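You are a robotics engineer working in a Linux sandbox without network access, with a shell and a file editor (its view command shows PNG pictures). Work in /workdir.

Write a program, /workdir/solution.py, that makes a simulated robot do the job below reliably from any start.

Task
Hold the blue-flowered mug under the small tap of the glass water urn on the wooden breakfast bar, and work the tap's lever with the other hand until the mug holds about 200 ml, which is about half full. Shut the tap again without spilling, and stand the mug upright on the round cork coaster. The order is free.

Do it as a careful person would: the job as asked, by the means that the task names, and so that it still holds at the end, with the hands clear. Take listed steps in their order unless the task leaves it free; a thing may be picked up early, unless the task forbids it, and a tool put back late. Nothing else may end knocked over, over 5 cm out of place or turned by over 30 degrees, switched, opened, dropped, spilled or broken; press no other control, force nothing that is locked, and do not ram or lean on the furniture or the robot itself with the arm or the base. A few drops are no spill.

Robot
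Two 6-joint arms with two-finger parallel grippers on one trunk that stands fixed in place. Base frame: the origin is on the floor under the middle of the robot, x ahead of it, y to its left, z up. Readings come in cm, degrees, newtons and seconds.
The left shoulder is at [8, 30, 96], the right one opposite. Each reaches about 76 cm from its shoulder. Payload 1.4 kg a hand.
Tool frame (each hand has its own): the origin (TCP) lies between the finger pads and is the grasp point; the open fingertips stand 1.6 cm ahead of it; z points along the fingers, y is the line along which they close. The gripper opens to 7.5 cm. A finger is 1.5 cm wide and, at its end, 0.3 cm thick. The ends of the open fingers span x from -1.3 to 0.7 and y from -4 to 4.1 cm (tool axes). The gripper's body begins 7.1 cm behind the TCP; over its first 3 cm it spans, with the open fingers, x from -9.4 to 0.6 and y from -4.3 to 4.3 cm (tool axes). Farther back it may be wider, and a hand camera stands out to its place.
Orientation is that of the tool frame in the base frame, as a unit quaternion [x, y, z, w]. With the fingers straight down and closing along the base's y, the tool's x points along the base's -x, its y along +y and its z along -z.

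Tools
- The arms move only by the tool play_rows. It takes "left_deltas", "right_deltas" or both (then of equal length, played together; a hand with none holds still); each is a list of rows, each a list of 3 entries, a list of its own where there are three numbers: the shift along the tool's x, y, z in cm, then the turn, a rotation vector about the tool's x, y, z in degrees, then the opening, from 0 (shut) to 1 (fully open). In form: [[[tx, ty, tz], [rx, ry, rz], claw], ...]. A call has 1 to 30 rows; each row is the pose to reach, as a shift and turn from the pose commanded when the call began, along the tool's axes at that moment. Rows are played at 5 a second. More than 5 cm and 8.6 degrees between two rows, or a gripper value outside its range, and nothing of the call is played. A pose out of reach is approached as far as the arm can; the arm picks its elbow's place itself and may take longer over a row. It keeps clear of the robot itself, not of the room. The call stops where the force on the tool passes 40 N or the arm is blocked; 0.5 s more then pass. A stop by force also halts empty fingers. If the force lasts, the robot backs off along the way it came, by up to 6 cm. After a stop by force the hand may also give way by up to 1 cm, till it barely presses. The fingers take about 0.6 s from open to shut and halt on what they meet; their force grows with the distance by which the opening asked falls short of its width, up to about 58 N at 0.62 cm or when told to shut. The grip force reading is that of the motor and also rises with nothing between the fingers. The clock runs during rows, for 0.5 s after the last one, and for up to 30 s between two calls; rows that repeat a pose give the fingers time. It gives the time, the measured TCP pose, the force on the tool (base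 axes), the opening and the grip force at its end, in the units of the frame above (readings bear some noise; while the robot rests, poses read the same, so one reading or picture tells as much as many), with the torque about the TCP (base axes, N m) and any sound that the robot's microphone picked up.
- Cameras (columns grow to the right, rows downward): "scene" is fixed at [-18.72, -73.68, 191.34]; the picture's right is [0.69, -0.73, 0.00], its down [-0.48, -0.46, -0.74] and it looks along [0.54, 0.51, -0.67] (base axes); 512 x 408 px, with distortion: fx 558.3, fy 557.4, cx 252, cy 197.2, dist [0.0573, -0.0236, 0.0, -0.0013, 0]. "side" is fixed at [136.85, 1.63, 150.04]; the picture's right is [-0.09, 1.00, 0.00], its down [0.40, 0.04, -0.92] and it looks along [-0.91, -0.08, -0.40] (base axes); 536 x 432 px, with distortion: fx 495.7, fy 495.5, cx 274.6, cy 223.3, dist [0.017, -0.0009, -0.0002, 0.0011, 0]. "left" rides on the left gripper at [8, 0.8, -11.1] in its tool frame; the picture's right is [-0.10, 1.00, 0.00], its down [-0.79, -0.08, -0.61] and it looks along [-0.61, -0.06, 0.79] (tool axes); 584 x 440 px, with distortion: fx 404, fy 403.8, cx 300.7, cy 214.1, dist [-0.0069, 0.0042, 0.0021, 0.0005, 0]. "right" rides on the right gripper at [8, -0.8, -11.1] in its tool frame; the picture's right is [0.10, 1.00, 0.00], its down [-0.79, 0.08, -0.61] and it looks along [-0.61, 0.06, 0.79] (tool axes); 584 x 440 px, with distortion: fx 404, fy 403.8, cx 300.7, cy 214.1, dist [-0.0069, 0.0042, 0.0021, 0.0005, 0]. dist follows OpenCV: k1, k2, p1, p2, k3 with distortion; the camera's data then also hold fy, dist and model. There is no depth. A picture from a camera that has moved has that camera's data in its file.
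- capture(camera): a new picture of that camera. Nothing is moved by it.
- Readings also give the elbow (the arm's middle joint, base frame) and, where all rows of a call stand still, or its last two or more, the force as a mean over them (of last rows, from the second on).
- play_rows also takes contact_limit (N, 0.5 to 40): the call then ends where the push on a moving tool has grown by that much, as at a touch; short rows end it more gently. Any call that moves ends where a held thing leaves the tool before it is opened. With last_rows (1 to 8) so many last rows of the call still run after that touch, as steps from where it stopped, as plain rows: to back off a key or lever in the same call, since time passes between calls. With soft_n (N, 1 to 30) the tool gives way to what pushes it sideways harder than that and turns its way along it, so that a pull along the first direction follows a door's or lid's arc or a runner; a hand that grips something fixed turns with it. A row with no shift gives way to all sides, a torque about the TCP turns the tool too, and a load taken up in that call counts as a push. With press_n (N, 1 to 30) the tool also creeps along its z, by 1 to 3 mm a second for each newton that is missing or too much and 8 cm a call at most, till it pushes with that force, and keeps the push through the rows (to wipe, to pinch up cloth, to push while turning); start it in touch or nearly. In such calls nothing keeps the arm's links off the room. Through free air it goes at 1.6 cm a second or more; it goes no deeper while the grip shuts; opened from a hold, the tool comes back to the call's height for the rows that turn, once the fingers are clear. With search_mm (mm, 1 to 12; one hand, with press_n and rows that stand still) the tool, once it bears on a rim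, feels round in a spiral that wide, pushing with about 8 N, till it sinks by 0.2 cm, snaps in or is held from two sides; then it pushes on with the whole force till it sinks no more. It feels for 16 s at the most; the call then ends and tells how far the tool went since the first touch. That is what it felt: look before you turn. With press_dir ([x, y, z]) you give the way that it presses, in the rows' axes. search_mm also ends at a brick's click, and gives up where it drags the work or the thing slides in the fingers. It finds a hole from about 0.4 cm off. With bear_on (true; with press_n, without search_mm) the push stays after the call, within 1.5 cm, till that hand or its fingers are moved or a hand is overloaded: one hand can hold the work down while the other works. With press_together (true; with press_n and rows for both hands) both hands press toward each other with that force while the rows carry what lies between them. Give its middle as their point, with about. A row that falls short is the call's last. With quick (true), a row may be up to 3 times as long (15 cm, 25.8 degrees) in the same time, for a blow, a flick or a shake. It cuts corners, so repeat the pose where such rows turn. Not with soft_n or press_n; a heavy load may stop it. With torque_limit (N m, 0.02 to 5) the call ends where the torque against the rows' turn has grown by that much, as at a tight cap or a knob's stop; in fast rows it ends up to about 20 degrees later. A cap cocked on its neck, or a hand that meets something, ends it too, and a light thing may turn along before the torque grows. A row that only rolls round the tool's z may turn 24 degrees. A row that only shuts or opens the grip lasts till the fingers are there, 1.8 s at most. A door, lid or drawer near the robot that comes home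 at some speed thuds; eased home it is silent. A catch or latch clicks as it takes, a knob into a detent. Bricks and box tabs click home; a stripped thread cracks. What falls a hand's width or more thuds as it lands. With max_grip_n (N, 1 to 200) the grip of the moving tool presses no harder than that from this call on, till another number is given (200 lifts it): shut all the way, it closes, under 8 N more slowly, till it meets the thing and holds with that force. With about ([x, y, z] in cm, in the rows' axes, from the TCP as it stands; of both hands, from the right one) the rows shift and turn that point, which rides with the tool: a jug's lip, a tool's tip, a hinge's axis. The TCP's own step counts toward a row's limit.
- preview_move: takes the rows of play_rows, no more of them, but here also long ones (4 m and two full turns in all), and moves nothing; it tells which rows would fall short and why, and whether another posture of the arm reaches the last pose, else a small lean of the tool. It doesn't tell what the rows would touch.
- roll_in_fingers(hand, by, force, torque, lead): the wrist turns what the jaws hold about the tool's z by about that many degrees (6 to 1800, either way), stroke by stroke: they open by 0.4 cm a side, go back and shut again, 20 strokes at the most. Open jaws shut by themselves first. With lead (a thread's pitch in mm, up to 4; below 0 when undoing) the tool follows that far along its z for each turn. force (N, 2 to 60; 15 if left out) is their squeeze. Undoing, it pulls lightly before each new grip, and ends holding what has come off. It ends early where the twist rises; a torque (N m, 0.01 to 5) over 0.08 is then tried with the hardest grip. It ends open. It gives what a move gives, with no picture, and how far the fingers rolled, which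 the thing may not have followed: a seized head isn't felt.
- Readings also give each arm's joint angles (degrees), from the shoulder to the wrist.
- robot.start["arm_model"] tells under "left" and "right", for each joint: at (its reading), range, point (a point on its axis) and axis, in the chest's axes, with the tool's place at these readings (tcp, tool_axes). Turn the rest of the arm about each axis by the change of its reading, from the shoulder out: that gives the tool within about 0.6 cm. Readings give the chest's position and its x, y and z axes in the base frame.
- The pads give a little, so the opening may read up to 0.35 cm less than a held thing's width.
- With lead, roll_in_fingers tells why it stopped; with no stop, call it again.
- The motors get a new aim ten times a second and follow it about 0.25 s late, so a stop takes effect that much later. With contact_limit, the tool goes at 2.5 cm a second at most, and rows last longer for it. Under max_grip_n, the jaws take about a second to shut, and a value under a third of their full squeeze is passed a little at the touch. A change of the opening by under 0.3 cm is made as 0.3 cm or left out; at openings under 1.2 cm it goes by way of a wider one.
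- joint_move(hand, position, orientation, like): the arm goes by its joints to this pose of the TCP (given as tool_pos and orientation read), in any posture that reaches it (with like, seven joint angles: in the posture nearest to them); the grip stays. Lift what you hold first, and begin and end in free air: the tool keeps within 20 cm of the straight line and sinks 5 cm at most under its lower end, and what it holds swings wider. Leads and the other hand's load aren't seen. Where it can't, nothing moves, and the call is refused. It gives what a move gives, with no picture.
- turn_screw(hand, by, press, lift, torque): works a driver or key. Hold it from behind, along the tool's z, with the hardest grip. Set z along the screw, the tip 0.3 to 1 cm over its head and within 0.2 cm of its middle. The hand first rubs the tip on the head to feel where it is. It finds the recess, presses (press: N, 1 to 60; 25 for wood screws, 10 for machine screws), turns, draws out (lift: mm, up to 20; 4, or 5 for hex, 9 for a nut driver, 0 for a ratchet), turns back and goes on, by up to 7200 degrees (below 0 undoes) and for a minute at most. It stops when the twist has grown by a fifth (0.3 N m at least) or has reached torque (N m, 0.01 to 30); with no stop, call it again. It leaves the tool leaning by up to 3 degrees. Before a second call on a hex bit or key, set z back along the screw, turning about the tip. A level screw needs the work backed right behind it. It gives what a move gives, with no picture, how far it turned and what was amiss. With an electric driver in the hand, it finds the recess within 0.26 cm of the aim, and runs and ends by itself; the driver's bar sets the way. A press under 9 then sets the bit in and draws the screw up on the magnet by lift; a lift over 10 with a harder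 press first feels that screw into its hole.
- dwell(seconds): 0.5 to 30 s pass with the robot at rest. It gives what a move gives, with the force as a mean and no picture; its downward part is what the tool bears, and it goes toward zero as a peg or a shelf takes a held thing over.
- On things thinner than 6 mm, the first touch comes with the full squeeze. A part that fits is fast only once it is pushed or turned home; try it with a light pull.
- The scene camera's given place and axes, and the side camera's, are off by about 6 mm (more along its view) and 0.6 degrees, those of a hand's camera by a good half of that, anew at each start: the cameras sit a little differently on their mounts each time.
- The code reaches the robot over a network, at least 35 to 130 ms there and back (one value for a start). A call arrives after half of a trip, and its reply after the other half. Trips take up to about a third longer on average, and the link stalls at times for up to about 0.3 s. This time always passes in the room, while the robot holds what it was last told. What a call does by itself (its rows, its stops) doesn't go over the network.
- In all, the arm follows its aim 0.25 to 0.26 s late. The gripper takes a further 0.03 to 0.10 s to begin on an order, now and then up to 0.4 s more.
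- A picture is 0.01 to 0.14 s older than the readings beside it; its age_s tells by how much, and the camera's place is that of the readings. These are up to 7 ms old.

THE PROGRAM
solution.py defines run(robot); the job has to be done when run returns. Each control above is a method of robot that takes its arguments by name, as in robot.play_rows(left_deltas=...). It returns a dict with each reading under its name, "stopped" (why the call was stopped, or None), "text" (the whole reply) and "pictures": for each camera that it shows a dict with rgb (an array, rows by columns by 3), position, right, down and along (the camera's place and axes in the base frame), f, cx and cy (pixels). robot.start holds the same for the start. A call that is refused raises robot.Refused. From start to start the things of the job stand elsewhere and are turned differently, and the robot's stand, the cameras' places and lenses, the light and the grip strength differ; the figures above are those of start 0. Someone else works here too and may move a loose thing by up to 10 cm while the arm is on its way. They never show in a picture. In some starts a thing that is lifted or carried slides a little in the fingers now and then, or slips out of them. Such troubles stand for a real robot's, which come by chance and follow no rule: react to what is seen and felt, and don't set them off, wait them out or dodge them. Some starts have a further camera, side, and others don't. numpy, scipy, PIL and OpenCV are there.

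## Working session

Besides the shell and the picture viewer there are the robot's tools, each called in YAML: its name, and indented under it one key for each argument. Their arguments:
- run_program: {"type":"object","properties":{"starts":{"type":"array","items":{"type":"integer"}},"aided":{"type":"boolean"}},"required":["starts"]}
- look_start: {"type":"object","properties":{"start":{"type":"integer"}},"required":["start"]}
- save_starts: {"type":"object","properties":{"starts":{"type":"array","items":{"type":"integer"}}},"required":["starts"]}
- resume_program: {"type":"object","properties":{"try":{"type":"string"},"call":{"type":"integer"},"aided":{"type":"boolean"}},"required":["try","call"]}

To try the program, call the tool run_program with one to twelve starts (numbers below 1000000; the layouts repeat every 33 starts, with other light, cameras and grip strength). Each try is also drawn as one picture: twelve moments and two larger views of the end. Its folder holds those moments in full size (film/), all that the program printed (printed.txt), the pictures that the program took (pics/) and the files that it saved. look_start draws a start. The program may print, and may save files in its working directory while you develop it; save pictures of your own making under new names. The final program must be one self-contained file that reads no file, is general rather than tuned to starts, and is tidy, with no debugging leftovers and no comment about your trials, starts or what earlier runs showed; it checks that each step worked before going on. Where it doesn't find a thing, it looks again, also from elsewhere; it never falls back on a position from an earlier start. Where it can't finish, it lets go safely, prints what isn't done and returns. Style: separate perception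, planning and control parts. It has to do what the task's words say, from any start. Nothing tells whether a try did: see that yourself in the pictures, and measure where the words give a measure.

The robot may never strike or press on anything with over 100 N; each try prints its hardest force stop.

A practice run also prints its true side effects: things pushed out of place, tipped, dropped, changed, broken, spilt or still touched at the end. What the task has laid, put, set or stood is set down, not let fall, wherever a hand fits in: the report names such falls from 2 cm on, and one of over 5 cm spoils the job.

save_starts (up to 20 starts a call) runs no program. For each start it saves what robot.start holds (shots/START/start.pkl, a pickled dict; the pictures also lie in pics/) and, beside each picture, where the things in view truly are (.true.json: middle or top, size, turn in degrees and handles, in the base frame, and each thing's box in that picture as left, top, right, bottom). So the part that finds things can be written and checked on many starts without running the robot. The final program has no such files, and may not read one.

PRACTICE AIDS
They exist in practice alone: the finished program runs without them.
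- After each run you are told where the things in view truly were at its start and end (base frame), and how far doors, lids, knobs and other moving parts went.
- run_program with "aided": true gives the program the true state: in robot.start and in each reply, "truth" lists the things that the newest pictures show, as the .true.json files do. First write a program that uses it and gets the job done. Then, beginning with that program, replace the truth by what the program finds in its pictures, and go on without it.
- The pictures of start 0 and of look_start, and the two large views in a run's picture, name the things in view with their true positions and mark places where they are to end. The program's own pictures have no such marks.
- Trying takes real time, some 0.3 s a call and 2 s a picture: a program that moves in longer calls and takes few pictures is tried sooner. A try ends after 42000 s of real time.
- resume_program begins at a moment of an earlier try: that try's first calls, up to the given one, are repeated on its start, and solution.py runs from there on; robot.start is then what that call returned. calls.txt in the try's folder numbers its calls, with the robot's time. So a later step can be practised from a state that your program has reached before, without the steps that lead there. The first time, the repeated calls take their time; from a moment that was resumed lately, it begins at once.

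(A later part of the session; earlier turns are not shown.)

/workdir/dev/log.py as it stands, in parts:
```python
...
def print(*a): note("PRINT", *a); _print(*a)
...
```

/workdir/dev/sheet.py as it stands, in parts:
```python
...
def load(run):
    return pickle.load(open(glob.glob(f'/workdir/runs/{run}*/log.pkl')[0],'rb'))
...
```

```bash
cd /workdir; cat src/67_tap_control.py src/70_job.py; cat dev/lib.py; cat dev/o.sh; cat dev/sheet.py
```

```text
# =====================================================================
# Control: working the tap
# =====================================================================

TARGET, TOLERANCE = 200.0, 8.0
FIRST_POUR, BLIND_POUR = 100.0, 45.0
DEAD_ANGLE = 3.0  # no water runs below this
USUAL_FLOW = 0.26  # ml a second for each degree beyond it


class Filler:
    """Fills the held mug in a few pours, looking at the water and learning the flow between them."""

    def __init__(self, carrier):
        self.carrier, self.body, self.scene = carrier, carrier.body, carrier.scene
        self.station = plan_station(self.body.rig.arms, self.scene)
        self.hand = self.body.hands[other(self.station.grip.side)]
        self.urn = self.scene.urn  # as the lever hand's camera sees it
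        self.dose = 0.0  # degrees beyond the dead angle, times seconds
        self.flow = USUAL_FLOW
        self.on_lever = False

    def inspect(self):
        """Looks at the tap and the mug together and brings the mug under the spout; returns the lever's angle and the water seen."""
        body, carrier, side = self.body, self.carrier, self.hand.side
        carrier.check_hold()
        for vantage in body.vantages(side, carry(self.scene.mug, MUG_HEIGHT * UP), 24.0, 50.0)[:5]:
            body.go(side, vantage)
            for _ in range(3):
                view = body.look(side)
                urn, mug = fit_urn([view], self.urn), fit_mug([view], self.scene.mug, tilt=2.0, shift=1.3, height=0.7)
                if urn is None or mug is None:
                    break
                self.urn = urn
                error = carry(urn, FILL_SPOT) - mug[:3, 3]
                if np.linalg.norm(error) < 0.8:
                    return lever_angle(view, urn), water_in(view, mug)
                held = self.scene.mug
                carrier.hold_at(frame(held[:3, 3] + error, turn(2, bearing(held[:3, 0]))))
        raise Trouble("the mug is not seen under the tap")

    def take_lever(self, angle):
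        hand = self.hand
        hand.opening = 3.0
        self.body.go(hand.side, drawn_back(self.station.lever(self.urn, angle), 4.5))
        urn = fit_urn([self.body.look(hand.side)], self.urn, turned=0.7, shift=0.5, height=0.4)
        self.urn = self.urn if urn is None else urn
        grasp = self.station.lever(self.urn, angle)
        hand.reach(drawn_back(grasp, 3.5), within=0.4)
        self.on_lever = True
        hand.reach(grasp, cm=0.8, within=0.3)
        if not EMPTY_GAP < hand.fingers(0.0) < WIDEST_GAP:
            raise Trouble("the fingers missed the lever")

    def leave_lever(self):
        if self.on_lever:
            self.hand.fingers(3.0)
            self.hand.follow(between(self.hand.goal, drawn_back(self.hand.goal, 5.0), 1.0, 4.0))
            self.on_lever = False

    def heading(self):
        """The hand's heading, counted from the shut lever's."""
        return wrap(bearing(self.hand.pose[:3, 2]) - bearing(-self.urn[:3, 0]))

    def swing(self, start, end, rows):
        self.hand.follow([self.station.lever(self.urn, angle) for angle in np.linspace(start, end, rows + 1)[1:]])

    def shut(self, stop, lag):
        """Turns the lever back and presses it lightly on its stop, which is at the given heading."""
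        for extra in (1.5, 3.0, 4.5, 6.0):
            try:
                now = self.heading()
                self.swing(now, stop - lag - extra, int((now - stop) / 7) + 2)
            except Trouble:
                continue
            if self.heading() < stop + 0.7:
                return

    def pour(self, volume):
        """Opens the tap for as long as the volume takes, while the holding arm takes up the weight."""
        body, carrier, holder = self.body, self.carrier, self.carrier.hand
        self.take_lever(0.0)
        stop = self.heading()
        angle = asked = float(np.clip(DEAD_ANGLE + volume / self.flow / 2.5, 10.0, self.station.angle))
        rows, opened = int(asked / 7) + 2, body.clock
        try:
            self.swing(0.0, asked, rows)
            opened, angle = body.clock, self.heading() - stop
            flow = self.flow * max(angle - DEAD_ANGLE, 0.4 * asked)
            while (left := volume / flow - (body.clock - opened) - rows * ROW - CALL_END) > CALL_END and holder.gap > EMPTY_GAP:
                count = int(np.clip(round((left - CALL_END) / ROW), 1, 20))
                poured = flow * (body.clock - opened + count * ROW + CALL_END + rows * ROW / 2)
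                holder.follow([holder.goal] * count, carrier.weight + WATER_WEIGHT * poured)
        finally:
            self.shut(stop, float(np.clip(asked - angle, 0.0, 3.0)))
            dose = max(angle - DEAD_ANGLE, 0.0) * (body.clock - opened)
            self.dose += dose
            carrier.water += self.flow * dose
        self.leave_lever()

    def fill(self):
        carrier = self.carrier
        self.body.rest(self.hand.side)
        carrier.bring(self.station.mug(self.scene.urn), self.station.grip)
        for _ in range(10):
            angle, water = self.inspect()
            if angle > DEAD_ANGLE + 1:
                self.take_lever(angle)
                self.shut(self.heading() - angle, 1.0)
                self.leave_lever()
                continue
            seen = water is not None and 0.4 < water / max(carrier.water, 1.0) < 2.5
            if seen:
                carrier.water, self.flow = water, water / self.dose
            if carrier.water > TARGET - TOLERANCE:
                self.body.rest(self.hand.side)
                return
            missing = TARGET - carrier.water
            self.pour(missing if seen else min(missing, BLIND_POUR if self.dose else FIRST_POUR))
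        raise Trouble("the mug does not fill")


# =====================================================================
# The job
# =====================================================================

def run(robot):
    body = Body(robot)
    todo = ["fill the mug", "stand it on the coaster"]
    try:
        survey(body)
        carrier = Carrier(body)
        filler = Filler(carrier)
        steps = [filler.fill, carrier.stand_on_coaster]
        for _ in range(8):
            try:
                while todo:
                    steps[-len(todo)]()
                    todo.pop(0)
                break
            except Trouble as trouble:
                print(f"Trying again, as {trouble}.")
                filler.leave_lever()
                carrier.recover()
        for side in SIDES:
            body.rest(side)
    except (Trouble, robot.Refused) as trouble:
        print(f"Giving up, as {trouble}.")
    if todo:
        print("Not done: " + "; ".join(todo) + ".")
    else:
        print(f"The mug stands on the coaster with about {carrier.water:.0f} ml of water.")
import glob,sys,pickle,json,time
sys.path.insert(0,'/workdir/dev')
for f in sorted(glob.glob('/workdir/src/*.py')): exec(compile(open(f).read(),f,'exec'))
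VERBOSE=[False]
def note(*a):
    if VERBOSE[0]: print(*a)
from sheet import load,sheet
np.set_printoptions(precision=2,suppress=True,linewidth=170)
def tool_of(s,side): return frame(s[side+'_tool_pos'],Rotation.from_quat(s[side+'_orientation']).as_matrix())
def last(L,i): return next(s for _,s in L[i::-1] if 'clock' in s and 'left_tool_pos' in s)
def truth(L,i=None): return {t['name']:t for _,s in L[:None if i is None else i+1] for t in s.get('truth') or []}
def views_of(L,idx,rig):
    V=[]
    for i in idx:
        s=L[i][1]
        for c,p in s['pictures'].items():
            if i==0 and c in SIDES: continue
            v=rig.view(c,p,last(L,i).get(c+'_finger_gap')); v.i=i; V.append(v)
    return V
def circ(c, r, z, n=90):
    a = np.linspace(0, 2 * np.pi, n); return np.c_[c[0] + r * np.cos(a), c[1] + r * np.sin(a), np.full(n, z)]
def draw(im, v, X, col, k=1, off=(0, 0), dots=0):
    uv = (v.project(X) - off + .5) * k - .5
    if dots:
        for u in uv.reshape(-1,2): cv2.circle(im, tuple(np.round(u * 16).astype(int)), int(16*dots), col, -1, cv2.LINE_AA, 4)
    else: cv2.polylines(im, [np.round(uv * 16).astype(np.int32)], False, col, 1, cv2.LINE_AA, 4)
def mug_axis(t): return np.array(t['centre']) - 2.0 * level(t['yaw'])
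import os
def calibrated(name, upto=23, redo=False):
    L=load(name); rig=Rig(L[0][1]); f=f'/workdir/dev/cache/{name}.pkl'; os.makedirs('/workdir/dev/cache',exist_ok=True)
    idx=[i for i in range(min(upto,len(L))) if L[i][1]['pictures']]
    if redo or not os.path.exists(f):
        V=views_of(L,idx,rig); pairs=pickle.load(open(f,'rb'))[2] if os.path.exists(f) else matched_sights(V); rig.n=rig.calibrate(V,pairs)
        pickle.dump(({s:rig.arms[s].offsets for s in SIDES},rig.mounts,pairs),open(f,'wb'))
    off,rig.mounts,rig.pairs=pickle.load(open(f,'rb'))
    for s in SIDES: rig.arms[s].offsets=off[s]
    return L,rig,views_of(L,idx,rig)
def runs(pat): return [os.path.basename(r) for r in sorted(glob.glob('/workdir/runs/'+pat))]
def truth_urn(T):
    if 'water filter urn tap' in T:
        t=T['water filter urn tap']; p=np.array(t['pivot']); d=bearing(np.array(t['handles'][0])-p)-t['now']; d=round(d/45)*45
    elif 'water filter urn' in T:
        t=T['water filter urn']; d=t['yaw']-90; p=np.array(t['centre'])+10*level(d)
    else: return None
    return frame((p[0],p[1],95),turn(2,float(d)))
def job_views(name, cams=SIDES):
    """(view, mug, coaster, urn as the program thought before the look, truth) for each look after the survey"""
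    L=load(name); st=pickle.load(open(f'/workdir/runs/{name}/rig.pkl','rb')); rig=Rig(L[0][1]); rig.mounts=st['mounts']; out=[]
    for s in SIDES: rig.arms[s].offsets=st['off'][s]
    for i,cam,pose,sc,balls in st['marks']:
        if sc is None or cam not in cams: continue
        v=View(cam,L[i][1]['pictures'][cam]); v.i=i; v.pose=pose; v.run=name
        if cam in SIDES:
            v.gap=last(L,i)[cam+'_finger_gap']; v.tool=pose@inverse(rig.camera(cam))
            for part in gripper_hulls(v.gap): v.cover(carry(v.tool,part),0.0,12)
        for s in SIDES:
            if s!=cam: v.cover_balls(*balls[s])
        hide_behind_urn(v,sc[2]); out.append((v,*sc,truth(L,i)))
    return out
def true_mug(T):
    t=T['floral mug']; return frame(mug_axis(t)-(0,0,5),turn(2,float(t['yaw'])))
def overlay(v,M,text=''):
    im=v.rgb[:,:,::-1].copy()
    if M is not None:
        e=mug_outline(M,v); ok=v.locate(e.points)[1]; draw(im,v,e.points[ok],(0,255,0),dots=1.5); draw(im,v,e.points[~ok],(0,0,255),dots=1)
    cv2.putText(im,f'{v.run[-2:]}:{v.i} {text}',(5,430),0,.7,(0,255,255),2); return im
#!/bin/bash
# dev/o.sh run [from [count]] : compact log
grep -v "look scene\|look side\|^left_\|^right_\|^chest\|look left$\|look right$\|fit_mug \['s\|__init__" /workdir/runs/$1*/out.txt | sed 's/  */ /g' | cut -c1-200 | tail -n +${2:-1} | head -${3:-400}
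import sys,pickle,cv2,numpy as np,glob
def load(run):
    return pickle.load(open(glob.glob(f'/workdir/runs/{run}*/log.pkl')[0],'rb'))
def sheet(ims,out,cols=3,w=584,h=440):
    ims=[cv2.resize(i,(w,h),interpolation=cv2.INTER_AREA) for i in ims]
    while len(ims)%cols: ims.append(np.zeros((h,w,3),np.uint8))
    cv2.imwrite(out,np.vstack([np.hstack(ims[i:i+cols]) for i in range(0,len(ims),cols)]))
if __name__=='__main__':
    L=load(sys.argv[1]); want=[int(a) for a in sys.argv[2:]]; ims=[]
    for i,(tag,s) in enumerate(L):
        if tag.startswith('cap') and (not want or i in want):
            for c,p in s['pictures'].items():
                im=p['rgb'][:,:,::-1].copy(); cv2.putText(im,f'{i} {c} {tag[4:]}',(5,20),0,.6,(0,255,255),2); ims.append(im)
    sheet(ims,'/workdir/dev/c.png',cols=3 if len(ims)>4 else 2)
```

```bash
cd /workdir; ls runs | tail -20; dev/o.sh 014_start66 1 150
```

```text
006_start50
006_start51
006_start52
006_start56
006_start60
006_start62
006_start63
006_start64
007_start36
008_start3
009_start3
010_start3
011_start3
012_start3
013_start3
014_start66
014_start67
014_start68
014_start69
015_start66
 #24 [28.2] calibrate {'left': 848, 'right': 853} [array([-0.85, 0.18, -0.06, 0.21, 3.63, 2.79]), array([ 0.24, 0.13, 0.03, -3.43, 1.2 , 6.2 ])]
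 fit_urn 16 [ 0.42 -1.59 -0.52 0.36] 0.48 1546
 find_coaster 0.84
 fit_coaster ['left', 'right', 'left', 'right', 'left', 'right', 'left', 'right', 'left', 'right', 'left', 'right', 'left', 'right', 'scene', 'side'] [-0.77 0.1 0.16] 0.57 725
 find_mug 6.33
 fit_mug 16 [-0.01 -0. -1.58 -1.23 0.63] 0.32 565 1.0 292.0
 fit_mug ['left'] [ 0. 0. -0. -0. -0.] 0.0 0 0.0 0.0
 fit_mug ['right'] [-0. -0. -0.04 -0.09 0.09] 0.89 88 1.0 48.0
 fit_mug ['left'] [0. 0. 0. 0. 0.] 0.0 39 1.0 20.0
 fit_mug ['right'] [ 0. 0. -0. -0. -0.] 0.0 0 0.0 0.0
 fit_mug ['left'] [ 0. 0. -0. -0. -0.] 0.0 0 0.0 0.0
 fit_mug ['right'] [-0.01 -0. 0.3 0.23 0.2 ] 0.64 34 1.0 23.0
 fit_mug ['left'] [ 0. 0. -0. 0. -0.] 0.0 26 0.97 10.0
 fit_mug ['right'] [-0. 0. -0.17 0.29 -0.2 ] 0.91 11 0.0 0.0
 fit_mug ['left'] [-0. 0. -0.39 0.06 -0.43] 0.17 88 0.97 48.0
 fit_mug ['right'] [-0. 0. -0.1 -0.05 -0.18] 0.88 5 0.0 0.0
 fit_mug ['left'] [ 0. 0. -0. -0. -0.] 0.0 0 0.0 0.0
 fit_mug ['right'] [-0. 0. 0.08 0.9 -0.07] 0.51 88 1.0 48.0
 fit_mug ['left'] [ 0. 0. -0. -0. -0.] 0.0 0 0.0 0.0
 fit_mug ['right'] [-0. -0. -0.12 -0.03 -0.13] 0.97 8 0.0 0.0
 handle 22.0 0.12 -0.35
 station (1.3089746299363503, Station(grip=Grip(side='left', pitch=65, flank=0, heading=180.0), yaw=-75.0, pitch=80, angle=35))
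 legs 239 [('r', 50, -1, 285, [54.0, -17.0], 112), ('l', 65, 0, 180, [57.0, -13.0], 112)]
#25 [43.4] pick_up Grip(side='right', pitch=50, flank=-1, heading=285.0)
 #28 [50.8] look right TRUE mug [ 60.55 -32.45 95. ] yaw 22.0 tilt 0 lever 0.0
 fit_mug ['right'] [-0. 0. 0.69 0.72 -0.02] 0.07 35 1.0 13.0
PRINT Trying again, as the mug is not where it was.
#28 [50.8] recover
 #31 [60.8] look left TRUE mug [ 60.55 -32.45 95. ] yaw 22.0 tilt 0 lever 0.0
 #34 [71.4] look right TRUE mug [ 60.55 -32.45 95. ] yaw 22.0 tilt 0 lever 0.0
 find_mug 4.23
 fit_mug 4 [-0. -0. 0.66 -0.37 0.72] 0.41 349 0.99 192.0
 fit_mug ['left'] [ 0. 0. -1.09 0.18 -0.33] 0.47 83 0.99 48.0
 fit_mug ['right'] [ 0. -0. -0.06 -0.05 0.09] 0.92 85 1.0 48.0
 handle 22.0 0.22 -0.32
 legs 242 [('r', 50, 1, 330, [54.0, -6.0], 97), ('l', 65, 0, 180, [57.0, -13.0], 112)]
#37 [75.2] pick_up Grip(side='right', pitch=50, flank=1, heading=330.0)
 #39 [79.7] look right TRUE mug [ 60.55 -32.45 95. ] yaw 22.0 tilt 0 lever 0.0
 fit_mug ['right'] [-0. 0. -0.04 0.78 -0.18] 0.44 36 1.0 20.0
 fit_mug ['right'] [-0. 0. -0. 0. -0.01] 0.44 36 1.0 20.0
 handle -2.0 0.41 -0.0
 #41 [79.7] sight [ 61.26 -31.19 95.33] yaw 20 tilt 0.0
 #42 [82.3] reach right err [-0.18 -0.16 -0.2 ] 0.6 trim [0. 0. 0. 0. 0. 0.]
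 #43 [82.3] look right TRUE mug [ 60.55 -32.45 95. ] yaw 22.0 tilt 0 lever 0.0
 fit_mug ['right'] [-0. 0. -0.06 -0.18 -0. ] 0.4 32 1.0 14.0
 #43 [82.3] sight [ 61.27 -31.38 95.33] yaw 20 tilt 0.0
 #48 [88.9] reach right err [-0.09 0.14 -0.4 ] 0.7 trim [ 0.26 -0.19 0.46 -0.12 -0.13 0.03]
 #49 [90.3] fingers right 0.0 gap 0.66 F [-0.5, 0.5, 0.2] off [-0.06 0.08 -0.4 ]
 #51 [93.5] reach right err [ 0.05 -0.02 -0.01] 0.2 trim [ 0.09 -0.77 0.71 -0.93 -0.13 0.03]
 #52 [93.5] look right TRUE mug [ 60.36 -32.48 97.2 ] yaw 14.0 tilt 3 lever 0.0
 fit_mug ['right'] [ 0.07 0.8 0.01 -0.1 0.1 ] 0.48 33 1.0 32.0
 #52 [93.5] check_hold [ 61.34 -31.52 97.01] yaw 20 tilt 0.6 floor 95.33 in hand [-0.06 -0.09 0.1 ] [0.07 0.8 0. ]
#52 [93.5] carry_along
STOP 53 stopped in row 11 (right hand): the held thing left the tool; the commanded pose is now the measured one clock: 96.8
PRINT Trying again, as a move ended early (stopped in row 11 (right hand): the held thing left the tool; the commanded pose is now the measured one).
#53 [96.8] recover
#53 [96.8] set_down
 #54 [98.1] fingers right 4.4 gap 4.45 F [-1.1, -0.4, -0.7] off [0.17 0.03 0.18]
 #58 [110.8] look left TRUE mug [ 55.95 -25.94 95. ] yaw 55.0 tilt 0 lever 0.0
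 #61 [122.1] look right TRUE mug [ 55.95 -25.94 95. ] yaw 55.0 tilt 0 lever 0.0
 find_mug 3.43
 fit_mug 4 [ 0.01 -0. 0.13 0.73 0.76] 0.39 265 0.97 147.0
 fit_mug ['left'] [ 0. -0. -1.23 0.02 -0.13] 0.56 77 1.0 44.0
 fit_mug ['right'] [ 0. -0. -0.14 0.04 0.13] 0.83 74 1.0 48.0
 handle 58.0 0.23 -0.21
 legs 207 [('r', 50, -1, 270, [54.0, -20.0], 133), ('l', 65, 0, 180, [57.0, -13.0], 103)]
#64 [126.8] pick_up Grip(side='right', pitch=50, flank=-1, heading=270.0)
 #66 [130.8] look right TRUE mug [ 55.95 -25.94 95. ] yaw 55.0 tilt 0 lever 0.0
 fit_mug ['right'] [-0. 0. 0.18 0.25 -0.39] 0.46 35 1.0 14.0
 fit_mug ['right'] [-0. 0. 0.01 -0.01 -0.01] 0.46 35 1.0 14.0
 handle -2.0 0.35 -0.01
 #68 [130.8] sight [ 56.94 -24.52 95.16] yaw 56 tilt 0.0
 #69 [133.4] reach right err [ 0.2 -0.13 0.08] 0.5 trim [0. 0. 0. 0. 0. 0.]
 #70 [133.4] look right TRUE mug [ 55.95 -25.94 95. ] yaw 55.0 tilt 0 lever 0.0
 fit_mug ['right'] [-0. 0. -0.07 -0.42 -0.13] 0.4 33 1.0 13.0
 #70 [133.4] sight [ 57.25 -24.82 95.03] yaw 56 tilt 0.0
 #71 [136.0] reach right err [ 0.21 -0.01 -0.08] 0.6 trim [0. 0. 0. 0. 0. 0.]
 #72 [137.4] fingers right 0.0 gap 0.7 F [-1.4, 1.4, 0.8] off [ 0.14 -0.04 -0.12]
STOP 75 stopped in row 1 (right hand): the held thing left the tool; the commanded pose is now the measured one clock: 141.6
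PRINT Trying again, as a move ended early (stopped in row 1 (right hand): the held thing left the tool; the commanded pose is now the measured one).
#75 [141.6] recover
#75 [141.6] set_down
 #76 [142.9] fingers right 4.4 gap 4.41 F [0.5, 0.0, 0.4] off [0.18 0.02 0.16]
 #80 [153.8] look left TRUE mug [ 59.72 -33.02 92.9 ] yaw 54.0 tilt 83 lever 0.0
 #83 [162.8] look right TRUE mug [ 59.72 -33.02 92.9 ] yaw 54.0 tilt 83 lever 0.0
 find_mug 3.21
 fit_mug 4 [-0. -0. -0.14 -0.38 0.36] 0.18 317 0.96 188.0
 #88 [173.4] look left TRUE mug [ 59.72 -33.02 92.9 ] yaw 54.0 tilt 83 lever 0.0
 #91 [183.1] look right TRUE mug [ 59.72 -33.02 92.9 ] yaw 54.0 tilt 83 lever 0.0
 find_mug 2.95
 fit_mug 4 [ 0. 0. 0.77 0.81 -0.37] 0.17 297 0.86 185.0
 #96 [193.3] look left TRUE mug [ 59.72 -33.02 92.9 ] yaw 54.0 tilt 83 lever 0.0
 #99 [203.3] look right TRUE mug [ 59.72 -33.02 92.9 ] yaw 54.0 tilt 83 lever 0.0
 find_mug 3.17
 fit_mug 4 [-0. -0. -1.2 -0.5 0.21] 0.22 324 0.95 191.0
 #104 [214.5] look left TRUE mug [ 59.72 -33.02 92.9 ] yaw 54.0 tilt 83 lever 0.0
 #107 [227.9] look right TRUE mug [ 59.72 -33.02 92.9 ] yaw 54.0 tilt 83 lever 0.0
 find_mug 3.2
 fit_mug 4 [ 0. 0. -2.96 2.9 -0.31] 0.2 319 0.85 188.0
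PRINT Giving up, as a thing is not to be seen on the bar.
PRINT Not done: fill the mug; stand it on the coaster.
END 234.6 111 50
```

```bash
cd /workdir; ls runs/014_start66 runs/015*; cat runs/014_start66/calls.txt | sed -n 60,100p | cut -c1-200; cat runs/015*/out.txt | cut -c1-250 | head -40; cat dev/res.py | head -60
```

```text
runs/014_start66:
calls.txt
film
film.png
log.pkl
out.txt
pics
printed.txt
rig.pkl
solution.py

runs/015_start66:
calls.txt
film
film.png
log.pkl
pics
printed.txt
solution.py
60 122.1 s play_rows
61 122.3 s capture
62 126.8 s play_rows
63 126.9 s capture
64 127.1 s capture
65 130.8 s play_rows
66 130.9 s capture
67 131.1 s capture
68 131.2 s capture
69 133.4 s play_rows
70 133.5 s capture
71 136.0 s play_rows
72 137.4 s play_rows
73 139.5 s play_rows
74 140.6 s play_rows
75 141.6 s play_rows
76 142.9 s play_rows
77 145.9 s play_rows
78 149.0 s play_rows
79 153.8 s play_rows
80 153.9 s capture
81 158.6 s play_rows
82 162.8 s play_rows
83 162.9 s capture
84 167.0 s play_rows
85 167.1 s capture
86 167.3 s capture
87 173.4 s play_rows
88 173.5 s capture
89 179.4 s play_rows
90 183.1 s play_rows
91 183.3 s capture
92 187.0 s play_rows
93 187.1 s capture
94 187.3 s capture
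95 193.3 s play_rows
96 193.5 s capture
97 199.4 s play_rows
98 203.3 s play_rows
99 203.4 s capture
100 207.4 s play_rows

def resumed(robot):
    import base64
    s0, st, tr = pickle.loads(base64.b64decode("gASVnB0AAAAAAAB9lCiMB3N0b3BwZWSUTowEdGV4dJRYwQIAAGNsb2NrOiAwLjAKbGVmdF90b29sX3BvczogWzMwLjY3LCAzMC4wMSwgODguNV0KbGVmdF9vcmllbnRhdGlvbjogWzAuMDA0LCAxLjAsIDAuMDA0LCAwLjAwM10KbGVmdF9jb250YWN0X2ZvcmNlOiBbLTAuMiwgMC4yLCAtMC4zXQpsZWZ0X2Z0X3RvcnF1ZTogWzAuMDEsIC0wLjAxLCAtMC4wNF0KbGVmdF9maW5nZXJfZ2FwOiA3LjUxCmxlZnRfZ3Jhc3BfZm9yY2U6IDAuMQpsZWZ0X2pvaW50IGFuZ2xlczogWzAuNCwgNy44LCAwLjAsIDExOC4zLCA1My41LCA5MC41LCAtMC4yXQpsZWZ0X2VsYm93OiBbMTEuNTksIDMwLjAsIDEyMi4yXQpyaWdodF90b29sX3BvczogWzMwLjYxLCAtMjkuNzcsIDg4LjQ1XQpyaWdodF9vcmllbnRhdGlvbjogWy0wLjAwNCwgMS4wLCAwLjAwMywgMC4wMDJdCnJpZ2h0X2NvbnRhY3RfZm9yY2U6IFswLjIsIDAuOCwgMC4wXQpyaWdodF9mdF90b3JxdWU6IFswLjA0LCAwLjAyLCAwLjAyXQpyaWdodF9maW5nZXJfZ2FwOiA3LjUxCnJpZ2h0X2dyYXNwX2ZvcmNlOiAwLjEKcmlnaHRfam9pbnQgYW5nbGVzOiBbMC4zLCA3LjksIDAuMCwgMTE4LjMsIDUzLjYsIDg5LjcsIC0wLjJdCnJpZ2h0X2VsYm93OiBbMTEuNTksIC0zMC4wLCAxMjIuMjFdCmNoZXN0IHBvc2l0aW9uOiBbMC4wMSwgLTAuMCwgOTUuOTldCmNoZXN0IGF4ZXM6IFtbMS4wLCAwLjAsIDAuMF0sIFswLjAsIDEuMCwgMC4wXSwgWzAuMCwgMC4wLCAxLjBdXZSMBWNsb2NrlEcAAAAAAAAAAIwNbGVmdF90b29sX3Bvc5RdlChHQD6rhR64UexHQD4Cj1wo9cNHQFYgAAAAAABljBBsZWZ0X29yaWVudGF0aW9ulF2UKEc/cGJN0vGp/Ec/8AAAAAAAAEc/cGJN0vGp/Ec/aJN0vGp++mWMEmxlZnRfY29udGFjdF9mb3JjZZRdlChHv8mZmZmZmZpHP8mZmZmZmZpHv9MzMzMzMzNljA5sZWZ0X2Z0X3RvcnF1ZZRdlChHP4R64UeuFHtHv4R64UeuFHtHv6R64UeuFHtljA9sZWZ0X2Zpbmdlcl9nYXCUR0AeCj1wo9cKjBBsZWZ0X2dyYXNwX2ZvcmNllEc/uZmZmZmZmowRbGVmdF9qb2ludCBhbmdsZXOUXZQoRz/ZmZmZmZmaR0AfMzMzMzMzRwAAAAAAAAAAR0BdkzMzMzMzR0BKwAAAAAAAR0BWoAAAAAAAR7/JmZmZmZmaZYwKbGVmdF9lbGJvd5RdlChHQCcuFHrhR65HQD4AAAAAAABHQF6MzMzMzM1ljA5yaWdodF90b29sX3Bvc5RdlChHQD6cKPXCj1xHwD3FHrhR64VHQFYczMzMzM1ljBFyaWdodF9vcmllbnRhdGlvbpRdlChHv3BiTdLxqfxHP/AAAAAAAABHP2iTdLxqfvpHP2BiTdLxqfxljBNyaWdodF9jb250YWN0X2ZvcmNllF2UKEc/yZmZmZmZmkc/6ZmZmZmZmkcAAAAAAAAAAGWMD3JpZ2h0X2Z0X3RvcnF1ZZRdlChHP6R64UeuFHtHP5R64UeuFHtHP5R64UeuFHtljBByaWdodF9maW5nZXJfZ2FwlEdAHgo9cKPXCowRcmlnaHRfZ3Jhc3BfZm9yY2WURz+5mZmZmZmajBJyaWdodF9qb2ludCBhbmdsZXOUXZQoRz/TMzMzMzMzR0AfmZmZmZmaRwAAAAAAAAAAR0BdkzMzMzMzR0BKzMzMzMzNR0BWbMzMzMzNR7/JmZmZmZmaZYwLcmlnaHRfZWxib3eUXZQoR0AnLhR64UeuR8A+AAAAAAAAR0BejXCj1wo9ZYwOY2hlc3QgcG9zaXRpb26UXZQoRz+EeuFHrhR7R4AAAAAAAAAAR0BX/1wo9cKPZYwKY2hlc3QgYXhlc5RdlChdlChHP/AAAAAAAABHAAAAAAAAAABHAAAAAA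AAAABlXZQoRwAAAAAAAAAARz/wAAAAAAAARwAAAAAAAAAAZV2UKEcAAAAAAAAAAEcAAAAAAAAAAEc/8AAAAAAAAGVljAhwaWN0dXJlc5R9lCiMBXNjZW5llH2UKIwIcG9zaXRpb26UjBZudW1weS5fY29yZS5tdWx0aWFycmF5lIwMX3JlY29uc3RydWN0lJOUjAVudW1weZSMB25kYXJyYXmUk5RLAIWUQwFilIeUUpQoSwFLA4WUaDCMBWR0eXBllJOUjAJmOJSJiIeUUpQoSwOMATyUTk5OSv////9K/////0sAdJRiiUMYcT0K16OwPkDD9Shcj5JSwAAAAAAAWGRAlHSUYowFcmlnaHSUaC9oMksAhZRoNIeUUpQoSwFLA4WUaDyJQxgFNBE2PL3uPw8LtaZ5x9G/AAAAAAAAAACUdJRijARkb3dulGgvaDJLAIWUaDSHlFKUKEsBSwOFlGg8iUMYwhcmUwWjwr8ldQKaCBvgvxlz1xLyQeu/lHSUYowFYWxvbmeUaC9oMksAhZRoNIeUUpQoSwFLA4WUaDyJQxib5h2n6EjOP1jKMsSxLuo/FvvL7snD4L+UdJRijAFmlEdAfmmZmZmZmowCY3iUR0BvgAAAAAAAjAJjeZRHQGimZmZmZmaMAmZ5lEdAflszMzMzM4wEZGlzdJRoL2gySwCFlGg0h5RSlChLAUsFhZRoPIlDKC0hH/RsVq0/7Q2+MJkqmL8AAAAAAAAAAJT2Bl+YTFW/AAAAAAAAAACUdJRijAVtb2RlbJSMBnJhZGlhbJSMBWFnZV9zlEc/s/fO2RaHK4wDcmdilGgvaDJLAIWUaDSHlFKUKEsBSwhLCEsDh5RoOYwCdTGUiYiHlFKUKEsDjAF8lE5OTkr/////Sv////9LAHSUYolDwAAAAAAAAAAAAAAAAAAAAAAAAAAAAAAAAAAAAAAAAAAAAAAAAAAAAAAAAAAAAAAAAAAAAAAAAAAAAAAAAAAAAAAAAAAAAAAAAAAAAAAAAAAAAAAAAAAAAAAAAAAAAAAAAAAAAAAAAAAAAAAAAAAAAAAAAAAAAAAAAAAAAAAAAAAAAAAAAAAAAAAAAAAAAAAAAAAAAAAAAAAAAAAAAAAAAAAAAAAAAAAAAAAAAAAAAAAAAAAAAAAAAAAAAAAAAAAAAJR0lGJ1jAVyaWdodJR9lCiMCHBvc2l0aW9ulGgvaDJLAIWUaDSHlFKUKEsBSwOFlGg8iUMYuB6F61F4NkApXI/C9ag+wAAAAAAA4FhAlHSUYowFcmlnaHSUaC9oMksAhZRoNIeUUpQoSwFLA4WUaDyJQxhCz2bV52q7v8bctYR80O8/XwfOGVHaez+UdJRijARkb3dulGgvaDJLAIWUaDSHlFKUKEsBSwOFlGg8iUMYSgwCK4cW6T+coiO5/Ie0PxkEVg4tsuM/lHSUYowFYWxvbmeUaC9oMksAhZRoNIeUUpQoSwFLA4WUaDyJQxjFILByaJHjP8ZtNIC3QLI/nu+nxks36b+UdJRiaFZHQHlAAAAAAACMAmN4lEdAcsszMzMzM4wCY3mUR0BqwzMzMzMzjAJmeZRHQHk8zMzMzM2MBGRpc3SUaC9oMksAhZRoNIeUUpQoSwFLBYWUaDyJQyhseHqlLEN8vxWMSuoENHE/FYxK6gQ0YT/8qfHSTWJAPwAAAAAAAAAAlHSUYowFbW9kZWyUjAZyYWRpYWyUjAVhZ2Vfc5RHP7aHKwIMSbpoZGgvaDJLAIWUaDSHlFKUKEsBSwhLCEsDh5Roa4lDwAAAAAAAAAAAAAAAAAAAAAAAAAAAAAAAAAAAAAAAAAAAAAAAAAAAAAAAAAAAAAAAAAAAAAAAAAAAAAAAAAAAAAAAAAAAAAAAAAAAAAAAAAAAAAAAAAAAAAAAAAAAAAAAAAAAAAAAAAAAAAAAAAAAAAAAAAAAAAAAAAAAAAAAAAAAAAAAAAAAAAAAAAAAAAAAAAAAAAAAAAAAAAAAAAAAAAAAAAAAAAAAAAAAAAAAAAAAAAAAAAAAAAAAAAAAAAAAAJR0lGJ1jARsZWZ0lH2UKIwIcG9zaXRpb26UaC9oMksAhZRoNIeUUpQoSwFLA4WUaDyJQxjNzMzMzIw2QHE9CtejsD5AcT0K16PgWECUdJRijAVyaWdodJRoL2gySwCFlGg0h5RSlChLAUsDhZRoPIlDGP+ye/KwULs/xty1hHzQ7z+6SQwCK4eGP5R0lGKMBGRvd26UaC9oMksAhZRoNIeUUpQoSwFLA4WUaDyJQxg1XrpJDALpP2+BBMWPMbe//kP67evA4z+UdJRijAVhbG9uZ5RoL2gySwCFlGg0h5RSlChLAUsDhZRoPIlDGAg9m1Wfq+M/DJOpglFJrb8ibHh6pSzpv5R0lGJoVk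dAeUAAAAAAAIwCY3iUR0ByyzMzMzMzjAJjeZRHQGrDMzMzMzOMAmZ5lEdAeTzMzMzMzYwEZGlzdJRoL2gySwCFlGg0h5RSlChLAUsFhZRoPIlDKGx4eqUsQ3y/FYxK6gQ0cT8VjErqBDRhP/yp8dJNYkA/AAAAAAAAAACUdJRijAVtb2RlbJSMBnJhZGlhbJSMBWFnZV9zlEc/uJN0vGp++mhkaC9oMksAhZRoNIeUUpQoSwFLCEsISwOHlGhriUPAAAAAAAAAAAAAAAAAAAAAAAAAAAAAAAAAAAAAAAAAAAAAAAAAAAAAAAAAAAAAAAAAAAAAAAAAAAAAAAAAAAAAAAAAAAAAAAAAAAAAAAAAAAAAAAAAAAAAAAAAAAAAAAAAAAAAAAAAAAAAAAAAAAAAAAAAAAAAAAAAAAAAAAAAAAAAAAAAAAAAAAAAAAAAAAAAAAAAAAAAAAAAAAAAAAAAAAAAAAAAAAAAAAAAAAAAAAAAAAAAAAAAAAAAAAAAAAAAlHSUYnWMBHNpZGWUfZQojAhwb3NpdGlvbpRoL2gySwCFlGg0h5RSlChLAUsDhZRoPIlDGB+F61G4HjlA9ihcj8LVU0BxPQrXo7hiQJR0lGKMBXJpZ2h0lGgvaDJLAIWUaDSHlFKUKEsBSwOFlGg8iUMY/Bhz1xLy7b/LEMe6uI3WvwAAAAAAAAAAlHSUYowEZG93bpRoL2gySwCFlGg0h5RSlChLAUsDhZRoPIlDGHWTGARWDsW/oyO5/If02z8Fo5I6AU3sv5R0lGKMBWFsb25nlGgvaDJLAIWUaDSHlFKUKEsBSwOFlGg8iUMY3nGKjuTy0z8/xty1hHzqv8rDQq1p3t2/lHSUYmhWR0B4TmZmZmZmjAJjeJRHQHEpmZmZmZqMAmN5lEdAa+mZmZmZmowCZnmUR0B4SzMzMzMzjARkaXN0lGgvaDJLAIWUaDSHlFKUKEsBSwWFlGg8iUMonMQgsHJokT+Sy39Iv31Nvy1DHOviNiq/L26jAbwFUj8AAAAAAAAAAJR0lGKMBW1vZGVslIwGcmFkaWFslIwFYWdlX3OURz+1wo9cKPXDaGRoL2gySwCFlGg0h5RSlChLAUsISwhLA4eUaGuJQ8AAAAAAAAAAAAAAAAAAAAAAAAAAAAAAAAAAAAAAAAAAAAAAAAAAAAAAAAAAAAAAAAAAAAAAAAAAAAAAAAAAAAAAAAAAAAAAAAAAAAAAAAAAAAAAAAAAAAAAAAAAAAAAAAAAAAAAAAAAAAAAAAAAAAAAAAAAAAAAAAAAAAAAAAAAAAAAAAAAAAAAAAAAAAAAAAAAAAAAAAAAAAAAAAAAAAAAAAAAAAAAAAAAAAAAAAAAAAAAAAAAAAAAAAAAAAAAAACUdJRidXWMCWFybV9tb2RlbJR9lChooX2UKIwCYXSUXZQoRz/XrhR64UeuR0AfKPXCj1wpRwAAAAAAAAAAR0BdlHrhR64UR0BKvXCj1wo9R0BWoUeuFHrhR7/HCj1wo9cKZYwFcmFuZ2WUXZQoXZQoR8BigAAAAAAAR0BloAAAAAAAZV2UKEfAVgAAAAAAAEdAXYAAAAAAAGVdlChHAAAAAAAAAABHAAAAAAAAAABlXZQoR0AAAAAAAAAAR0Bl4AAAAAAAZV2UKEfAVgAAAAAAAEdAVgAAAAAAAGVdlChHQAAAAAAAAABHQGZAAAAAAABlXZQoR8BdgAAAAAAAR0BdgAAAAAAAZWWMBXBvaW50lF2UKF2UKEdAGAAAAAAAAEdAPgAAAAAAAEfAEFwo9cKPXGVdlChHQCAAAAAAAABHQD364UeuFHtHAAAAAAAAAABlXZQoR0AgAAAAAAAAR0A9+uFHrhR7RwAAAAAAAAAAZV2UKEdAJyj1wo9cKUdAPfXCj1wo9kdAOij1wo9cKWVdlChHQEF0euFHrhRHQD3PXCj1wo9HQDCR64UeuFJlXZQoR0BDdHrhR64UR0A9yj1wo9cKR0AiZmZmZmZmZV2UKEdAQX64UeuFH0dAPdmZmZmZmkdAFo9cKPXCj2VljARheGlzlF2UKF2UKEcAAAAAAAAAAEcAAAAAAAAAAEe/8AAAAAAAAGVdlChHP3o24uscQy1HP/AAAAAAAABHAAAAAAAAAABlXZQoRwAAAAAAAAAARwAAAAAAAAAARwAAAAAAAAAAZV2UKEc/ejbi6xxDLUc/8AAAAAAAAEcAAAAAAAAAAGVdlChHP3o24uscQy1HP/AAAAAAAABHAAAAAAAAAABlXZQoRz/wAAAAAAAAR796NuLrHEMtRz995prULDyfZV2UKEe/feaa1Cw8n0e/gm6XjU/fO0c/7/8uSOinHmVljAZzbGlkZXOUXZQoiYmJiYmJiWWMA3RjcJRdlChHQD6uFHrhR65HQD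4Cj1wo9cNHwB31wo9cKPZljAl0b29sX2F4ZXOUXZQoXZQoR7/v/y5I6KceRz+DqSowVTJhR799fb9If8uSZV2UKEc/g3S8an7520c/7/8uSOinHkc/gm6XjU/fO2VdlChHP33mmtQsPJ9HP4Jul41P3ztHv+//Lkjopx5lZXVocH2UKGoGAQAAXZQoRz/Vwo9cKPXDR0Afj1wo9cKPRwAAAAAAAAAAR0BdlmZmZmZmR0BKx64UeuFIR0BWaZmZmZmaR7/HCj1wo9cKZWoIAQAAXZQoXZQoR8BigAAAAAAAR0BloAAAAAAAZV2UKEfAVgAAAAAAAEdAXYAAAAAAAGVdlChHAAAAAAAAAABHAAAAAAAAAABlXZQoR0AAAAAAAAAAR0Bl4AAAAAAAZV2UKEfAVgAAAAAAAEdAVgAAAAAAAGVdlChHQAAAAAAAAABHQGZAAAAAAABlXZQoR8BdgAAAAAAAR0BdgAAAAAAAZWVqEQEAAF2UKF2UKEdAGAAAAAAAAEfAPgAAAAAAAEfAEFwo9cKPXGVdlChHQCAAAAAAAABHwD39cKPXCj1HAAAAAAAAAABlXZQoR0AgAAAAAAAAR8A9/XCj1wo9RwAAAAAAAAAAZV2UKEdAJz1wo9cKPUfAPfXCj1wo9kdAOiZmZmZmZmVdlChHQEF3Cj1wo9dHwD3UeuFHrhRHQDCCj1wo9cNlXZQoR0BDdHrhR64UR8A9zMzMzMzNR0AiPXCj1wo9ZV2UKEdAQXwo9cKPXEfAPc9cKPXCj0dAFlHrhR64UmVlahoBAABdlChdlChHAAAAAAAAAABHAAAAAAAAAABHP/AAAAAAAABlXZQoR794k3S8an76Rz/wAAAAAAAARwAAAAAAAAAAZV2UKEcAAAAAAAAAAEcAAAAAAAAAAEcAAAAAAAAAAGVdlChHv3iTdLxqfvpHP/AAAAAAAABHAAAAAAAAAABlXZQoR794k3S8an76Rz/wAAAAAAAARwAAAAAAAAAAZV2UKEe/8AAAAAAAAEe/eJN0vGp++ke/bKwIMSbpeWVdlChHP2ysCDEm6XlHP3j8UEgW8AdHv/AAAAAAAABlZWojAQAAXZQoiYmJiYmJiWVqJQEAAF2UKEdAPp64UeuFH0fAPcUeuFHrhUfAHij1wo9cKWVqJwEAAF2UKF2UKEe/8AAAAAAAAEe/gtdzGPxQSEe/bKwIMSbpeWVdlChHv4LXcxj8UEhHP+//Lkjopx5HP3iTdLxqfvplXZQoRz9srAgxJul5Rz94/FBIFvAHR7/wAAAAAAAAZWV1dXV9lCiMA29mZpR9lCiMBGxlZnSUaC9oMksAhZRoNIeUUpQoSwFLBoWUaDmMAmY4lImIh5RSlChLA2g9Tk5OSv////9K/////0sAdJRiiUMwFdh7Ybixxr/g8tYKV37KP0qc6Aa3F6c/KKBKkSF3AkAqh9NFMdX5P3rHWImNnwhAlHSUYowFcmlnaHSUaC9oMksAhZRoNIeUUpQoSwFLBoWUalYBAACJQzAhcJJ5BJS1P1bOS7XHbKq/vbfAQOb8sj/7TiXQLLjkv+ba8gtFp8Q/gKusB1ymEMCUdJRidYwGbW91bnRzlH2UKIwFc2NlbmWUaC9oMksAhZRoNIeUUpQoSwFLBoWUalYBAACJQzALkx5KOYTQPycEwCHZUNe/tfeGAxeX0j8cjIiFQwCXvwh/XWASTsK/F7PJYpGs0D+UdJRijAVyaWdodJRoL2gySwCFlGg0h5RSlChLAUsGhZRqVgEAAIlDMGqekc4X+8k/7SYCaCoJpb+q1TKc+QW3v+juuLuCJLG/nn1Eg4Dl3r+SlKR+NCzmP5R0lGKMBGxlZnSUaC9oMksAhZRoNIeUUpQoSwFLBoWUalYBAACJQzCoclntZ/62v7zrcxsDbrw/qYiEx6INyD+G5r9DFVvQv2QOh6yFSKE/K2KyrdOl1D+UdJRijARzaWRllGgvaDJLAIWUaDSHlFKUKEsBSwaFlGpWAQAAiUMwVpPaOJ0hn79D+0mP8D+0P0L4gUfv4tC/cdsZ8ykJmb9u8+D5YBeqP0NFNynai6e/lHSUYnV1fZQojApmbG9yYWwgbXVnlH2UKIwEbmFtZZSMCmZsb3JhbCBtdWeUjAZjZW50cmWUXZQoR0BO2ZmZmZmaR0AQZmZmZmZmR0BZAAAAAAAAZYwEc2l6ZZRdlChHQCjMzMzMzM1HQCDMzMzMzM1HQCQAAAAAAABljAN5YXeUR0BhYAAAAAAAjAR0aWx0lEsAjApmb290X3RvcF96lF2UKEdAV8AAAAAAAEdAWkAAAAAAAGV1jAxjb3JrIGNvYXN0ZXKUfZQoaoIBAACMDGNvcmsgY29hc3RlcpRqhAEAAF2UKEdAUBmZmZmZmkdAM5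mZmZmZmkdAV9MzMzMzM2VqhgEAAF2UKEdAIzMzMzMzM0dAIjMzMzMzM0c/5mZmZmZmZmVqiAEAAEfAZYAAAAAAAGqJAQAASwBqigEAAF2UKEdAV8AAAAAAAEdAV+zMzMzMzWV1jBR3YXRlciBmaWx0ZXIgdXJuIHRhcJR9lChqggEAAIwUd2F0ZXIgZmlsdGVyIHVybiB0YXCUaoQBAABdlChHQE9zMzMzMzNHP/GZmZmZmZpHQFxGZmZmZmZljAdoYW5kbGVzlF2UXZQoR0BOgAAAAAAARz/xmZmZmZmaR0BcWZmZmZmaZWGMBW1vdmVzlIwFdHVybnOUjARheGlzlF2UKEcAAAAAAAAAAEcAAAAAAAAAAEc/8AAAAAAAAGWMBXBpdm90lF2UKEdAUCAAAAAAAEc/8ZmZmZmZmkdAXAAAAAAAAGWMA25vd5RHAAAAAAAAAACMCXNodXRfb3BlbpRdlChHAAAAAAAAAABHQFQAAAAAAABldYwQd2F0ZXIgZmlsdGVyIHVybpR9lChqggEAAIwQd2F0ZXIgZmlsdGVyIHVybpRqhAEAAF2UKEdAUqAAAAAAAEc/8ZmZmZmZmkdAWuAAAAAAAGVqhgEAAF2UKEdANAAAAAAAAEdAOOZmZmZmZkdAOQAAAAAAAGVqiAEAAEfAVoAAAAAAAGqJAQAASwBqigEAAF2UKEdAV8AAAAAAAEdAXgAAAAAAAGV1dYeULg=="))
    rig = Rig(s0); rig.mounts = st["mounts"]
    for s in SIDES: rig.arms[s].offsets = st["off"][s]
    robot = Rec(robot); robot.truth = {**tr, **robot.truth}
    if "clock" not in robot.start: robot.start = robot.dwell(seconds=0.5)
    b = Body(robot, rig)
    for s in SIDES: b.hands[s].claw = 0.0 if b.reading[s + "_grasp_force"] > 10 else min(1.0, b.hands[s].gap / 7.5)
    return robot, bcat: 'runs/015*/out.txt': No such file or directory
```

```bash
cd /workdir; cat > dev/raw.py <<'EOF'
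import sys; sys.path.insert(0,'/workdir/dev')
from sheet import load
import numpy as np
np.set_printoptions(precision=2,suppress=True,linewidth=200,legacy="1.25")
L=load(sys.argv[1]); side=sys.argv[2]
for i in range(int(sys.argv[3]),min(len(L),int(sys.argv[4])+1)):
    t,s=L[i]; kw=s.get('_kw',{})
    m=[x for x in s.get('truth') or [] if x['name']=='floral mug']
    ms=f"MUG {m[0]['centre']} yaw {m[0]['yaw']} tilt {m[0]['tilt']} foot {m[0]['foot_top_z']}" if m else ''
    if t.startswith('cap'): print(i,'cap',kw.get('camera'),ms); continue
    d=kw.get(side+'_deltas')
    print(i,t,s.get('clock'),'rows',len(d) if d else None,'pos',s[side+'_tool_pos'],'gap',s[side+'_finger_gap'],'gf',s[side+'_grasp_force'],'F',s[side+'_contact_force'],(s['stopped'] or '')[:60],[k for k in s if 'sound' in k or 'hear' in k],ms)
EOF
python3 dev/raw.py 014_start66 right 47 55; python3 dev/raw.py 014_start66 right 69 78; cat runs/014_start66/printed.txt; cat runs/015_start66/printed.txt | cut -c1-250 | head -30; cat solution.py | head -40 | cut -c1-200
```

```text
47 play_rows 87.8 rows 2 pos [61.11, -28.96, 104.09] gap 4.45 gf 0.0 F [0.3, -1.2, -0.9]  [] MUG [62.4, -31.7, 100.0] yaw 22.0 tilt 0 foot [95.0, 105.0]
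48 play_rows 88.9 rows 2 pos [61.16, -28.82, 103.37] gap 4.45 gf 0.1 F [-10.3, -2.1, -4.2]  [] MUG [62.4, -31.7, 100.0] yaw 22.0 tilt 0 foot [95.0, 105.0]
49 play_rows 90.3 rows 2 pos [61.2, -28.88, 103.37] gap 0.66 gf 58.1 F [-0.5, 0.5, 0.2]  [] MUG [62.0, -32.2, 100.2] yaw 13.0 tilt 3 foot [94.9, 105.6]
50 play_rows 92.5 rows 7 pos [61.28, -28.85, 104.91] gap 0.66 gf 57.8 F [-1.2, -0.5, -2.4]  [] MUG [62.0, -32.0, 101.6] yaw 14.0 tilt 2 foot [96.3, 106.9]
51 play_rows 93.5 rows 2 pos [61.47, -29.02, 105.47] gap 0.66 gf 58.1 F [-1.1, 0.5, -4.8]  [] MUG [62.3, -32.0, 102.2] yaw 14.0 tilt 3 foot [96.8, 107.7]
52 cap right MUG [62.3, -32.0, 102.2] yaw 14.0 tilt 3 foot [96.8, 107.7]
53 play_rows 96.8 rows 30 pos [55.31, -22.8, 107.33] gap 0.0 gf 44.8 F [-0.1, -0.2, 0.9] stopped in row 11 (right hand): the held thing left the tool [] MUG [57.4, -24.3, 100.1] yaw 55.0 tilt 3 foot [94.7, 105.5]
54 play_rows 98.1 rows 2 pos [55.32, -22.82, 107.34] gap 4.45 gf 0.1 F [-1.1, -0.4, -0.7]  [] MUG [57.1, -24.3, 100.0] yaw 55.0 tilt 0 foot [95.0, 105.0]
55 play_rows 101.1 rows 12 pos [47.38, -24.05, 113.52] gap 4.45 gf 0.0 F [4.4, 0.4, 3.1]  [] MUG [57.1, -24.3, 100.0] yaw 55.0 tilt 0 foot [95.0, 105.0]
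69 play_rows 133.4 rows 7 pos [52.75, -28.48, 108.18] gap 4.45 gf 0.0 F [-4.6, -0.3, -2.6]  [] MUG [57.1, -24.3, 100.0] yaw 55.0 tilt 0 foot [95.0, 105.0]
70 cap right MUG [57.1, -24.3, 100.0] yaw 55.0 tilt 0 foot [95.0, 105.0]
71 play_rows 136.0 rows 9 pos [54.4, -29.39, 103.4] gap 4.45 gf 0.0 F [0.4, 0.8, 1.3]  [] MUG [57.1, -24.3, 100.0] yaw 55.0 tilt 0 foot [95.0, 105.0]
72 play_rows 137.4 rows 2 pos [54.33, -29.42, 103.36] gap 0.7 gf 58.5 F [-1.4, 1.4, 0.8]  [] MUG [57.3, -24.2, 100.1] yaw 53.0 tilt 1 foot [95.0, 105.2]
73 play_rows 139.5 rows 7 pos [54.41, -29.44, 104.5] gap 0.7 gf 57.6 F [-3.1, 0.0, -5.6]  [] MUG [57.2, -24.3, 101.1] yaw 53.0 tilt 2 foot [95.9, 106.2]
74 play_rows 140.6 rows 2 pos [54.79, -29.63, 107.63] gap 0.0 gf 41.9 F [0.9, -0.7, -1.5]  [] MUG [57.5, -26.5, 100.1] yaw 33.0 tilt 24 foot [93.0, 107.2]
75 play_rows 141.6 rows 2 pos [54.99, -29.48, 108.03] gap 0.0 gf 44.7 F [-0.8, 0.6, -0.4] stopped in row 1 (right hand): the held thing left the tool; [] MUG [60.9, -31.4, 97.9] yaw 54.0 tilt 83 foot [90.7, 105.1]
76 play_rows 142.9 rows 2 pos [54.99, -29.48, 108.03] gap 4.41 gf 0.0 F [0.5, 0.0, 0.4]  [] MUG [60.9, -31.4, 97.9] yaw 54.0 tilt 83 foot [90.7, 105.0]
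77 play_rows 145.9 rows 12 pos [48.06, -25.44, 114.3] gap 4.41 gf 0.0 F [4.4, 1.2, 4.7]  [] MUG [60.9, -31.4, 97.9] yaw 54.0 tilt 83 foot [90.7, 105.0]
78 play_rows 149.0 rows 12 pos [30.42, -41.01, 109.11] gap 4.41 gf 0.0 F [4.0, -0.3, 4.1]  [] MUG [60.9, -31.4, 97.9] yaw 54.0 tilt 83 foot [90.7, 105.0]
Trying again, as the mug is not where it was.
Trying again, as a move ended early (stopped in row 11 (right hand): the held thing left the tool; the commanded pose is now the measured one).
Trying again, as a move ended early (stopped in row 1 (right hand): the held thing left the tool; the commanded pose is now the measured one).
Giving up, as a thing is not to be seen on the bar.
Not done: fill the mug; stand it on the coaster.
[{'name': 'floral mug', 'centre': [60.9, -31.4, 97.9], 'size': [12.4, 8.4, 10.0], 'yaw': 54.0, 'tilt': 83, 'foot_top_z': [90.7, 105.0]}]
[{'name': 'floral mug', 'centre': [60.9, -31.4, 97.9], 'size': [12.4, 8.4, 10.0], 'yaw': 54.0, 'tilt': 83, 'foot_top_z': [90.7, 105.0]}]
import pickle
def run(robot):
    log=[("start",robot.start)]
    for k in range(2):
        for c in ("right","scene","side"):
            s=dict(robot.capture(camera=c)); log.append(("cap:",s))
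        print([t for t in s["truth"] if "mug" in t["name"]])
        robot.dwell(seconds=1)
    pickle.dump(log,open("log.pkl","wb"))
```

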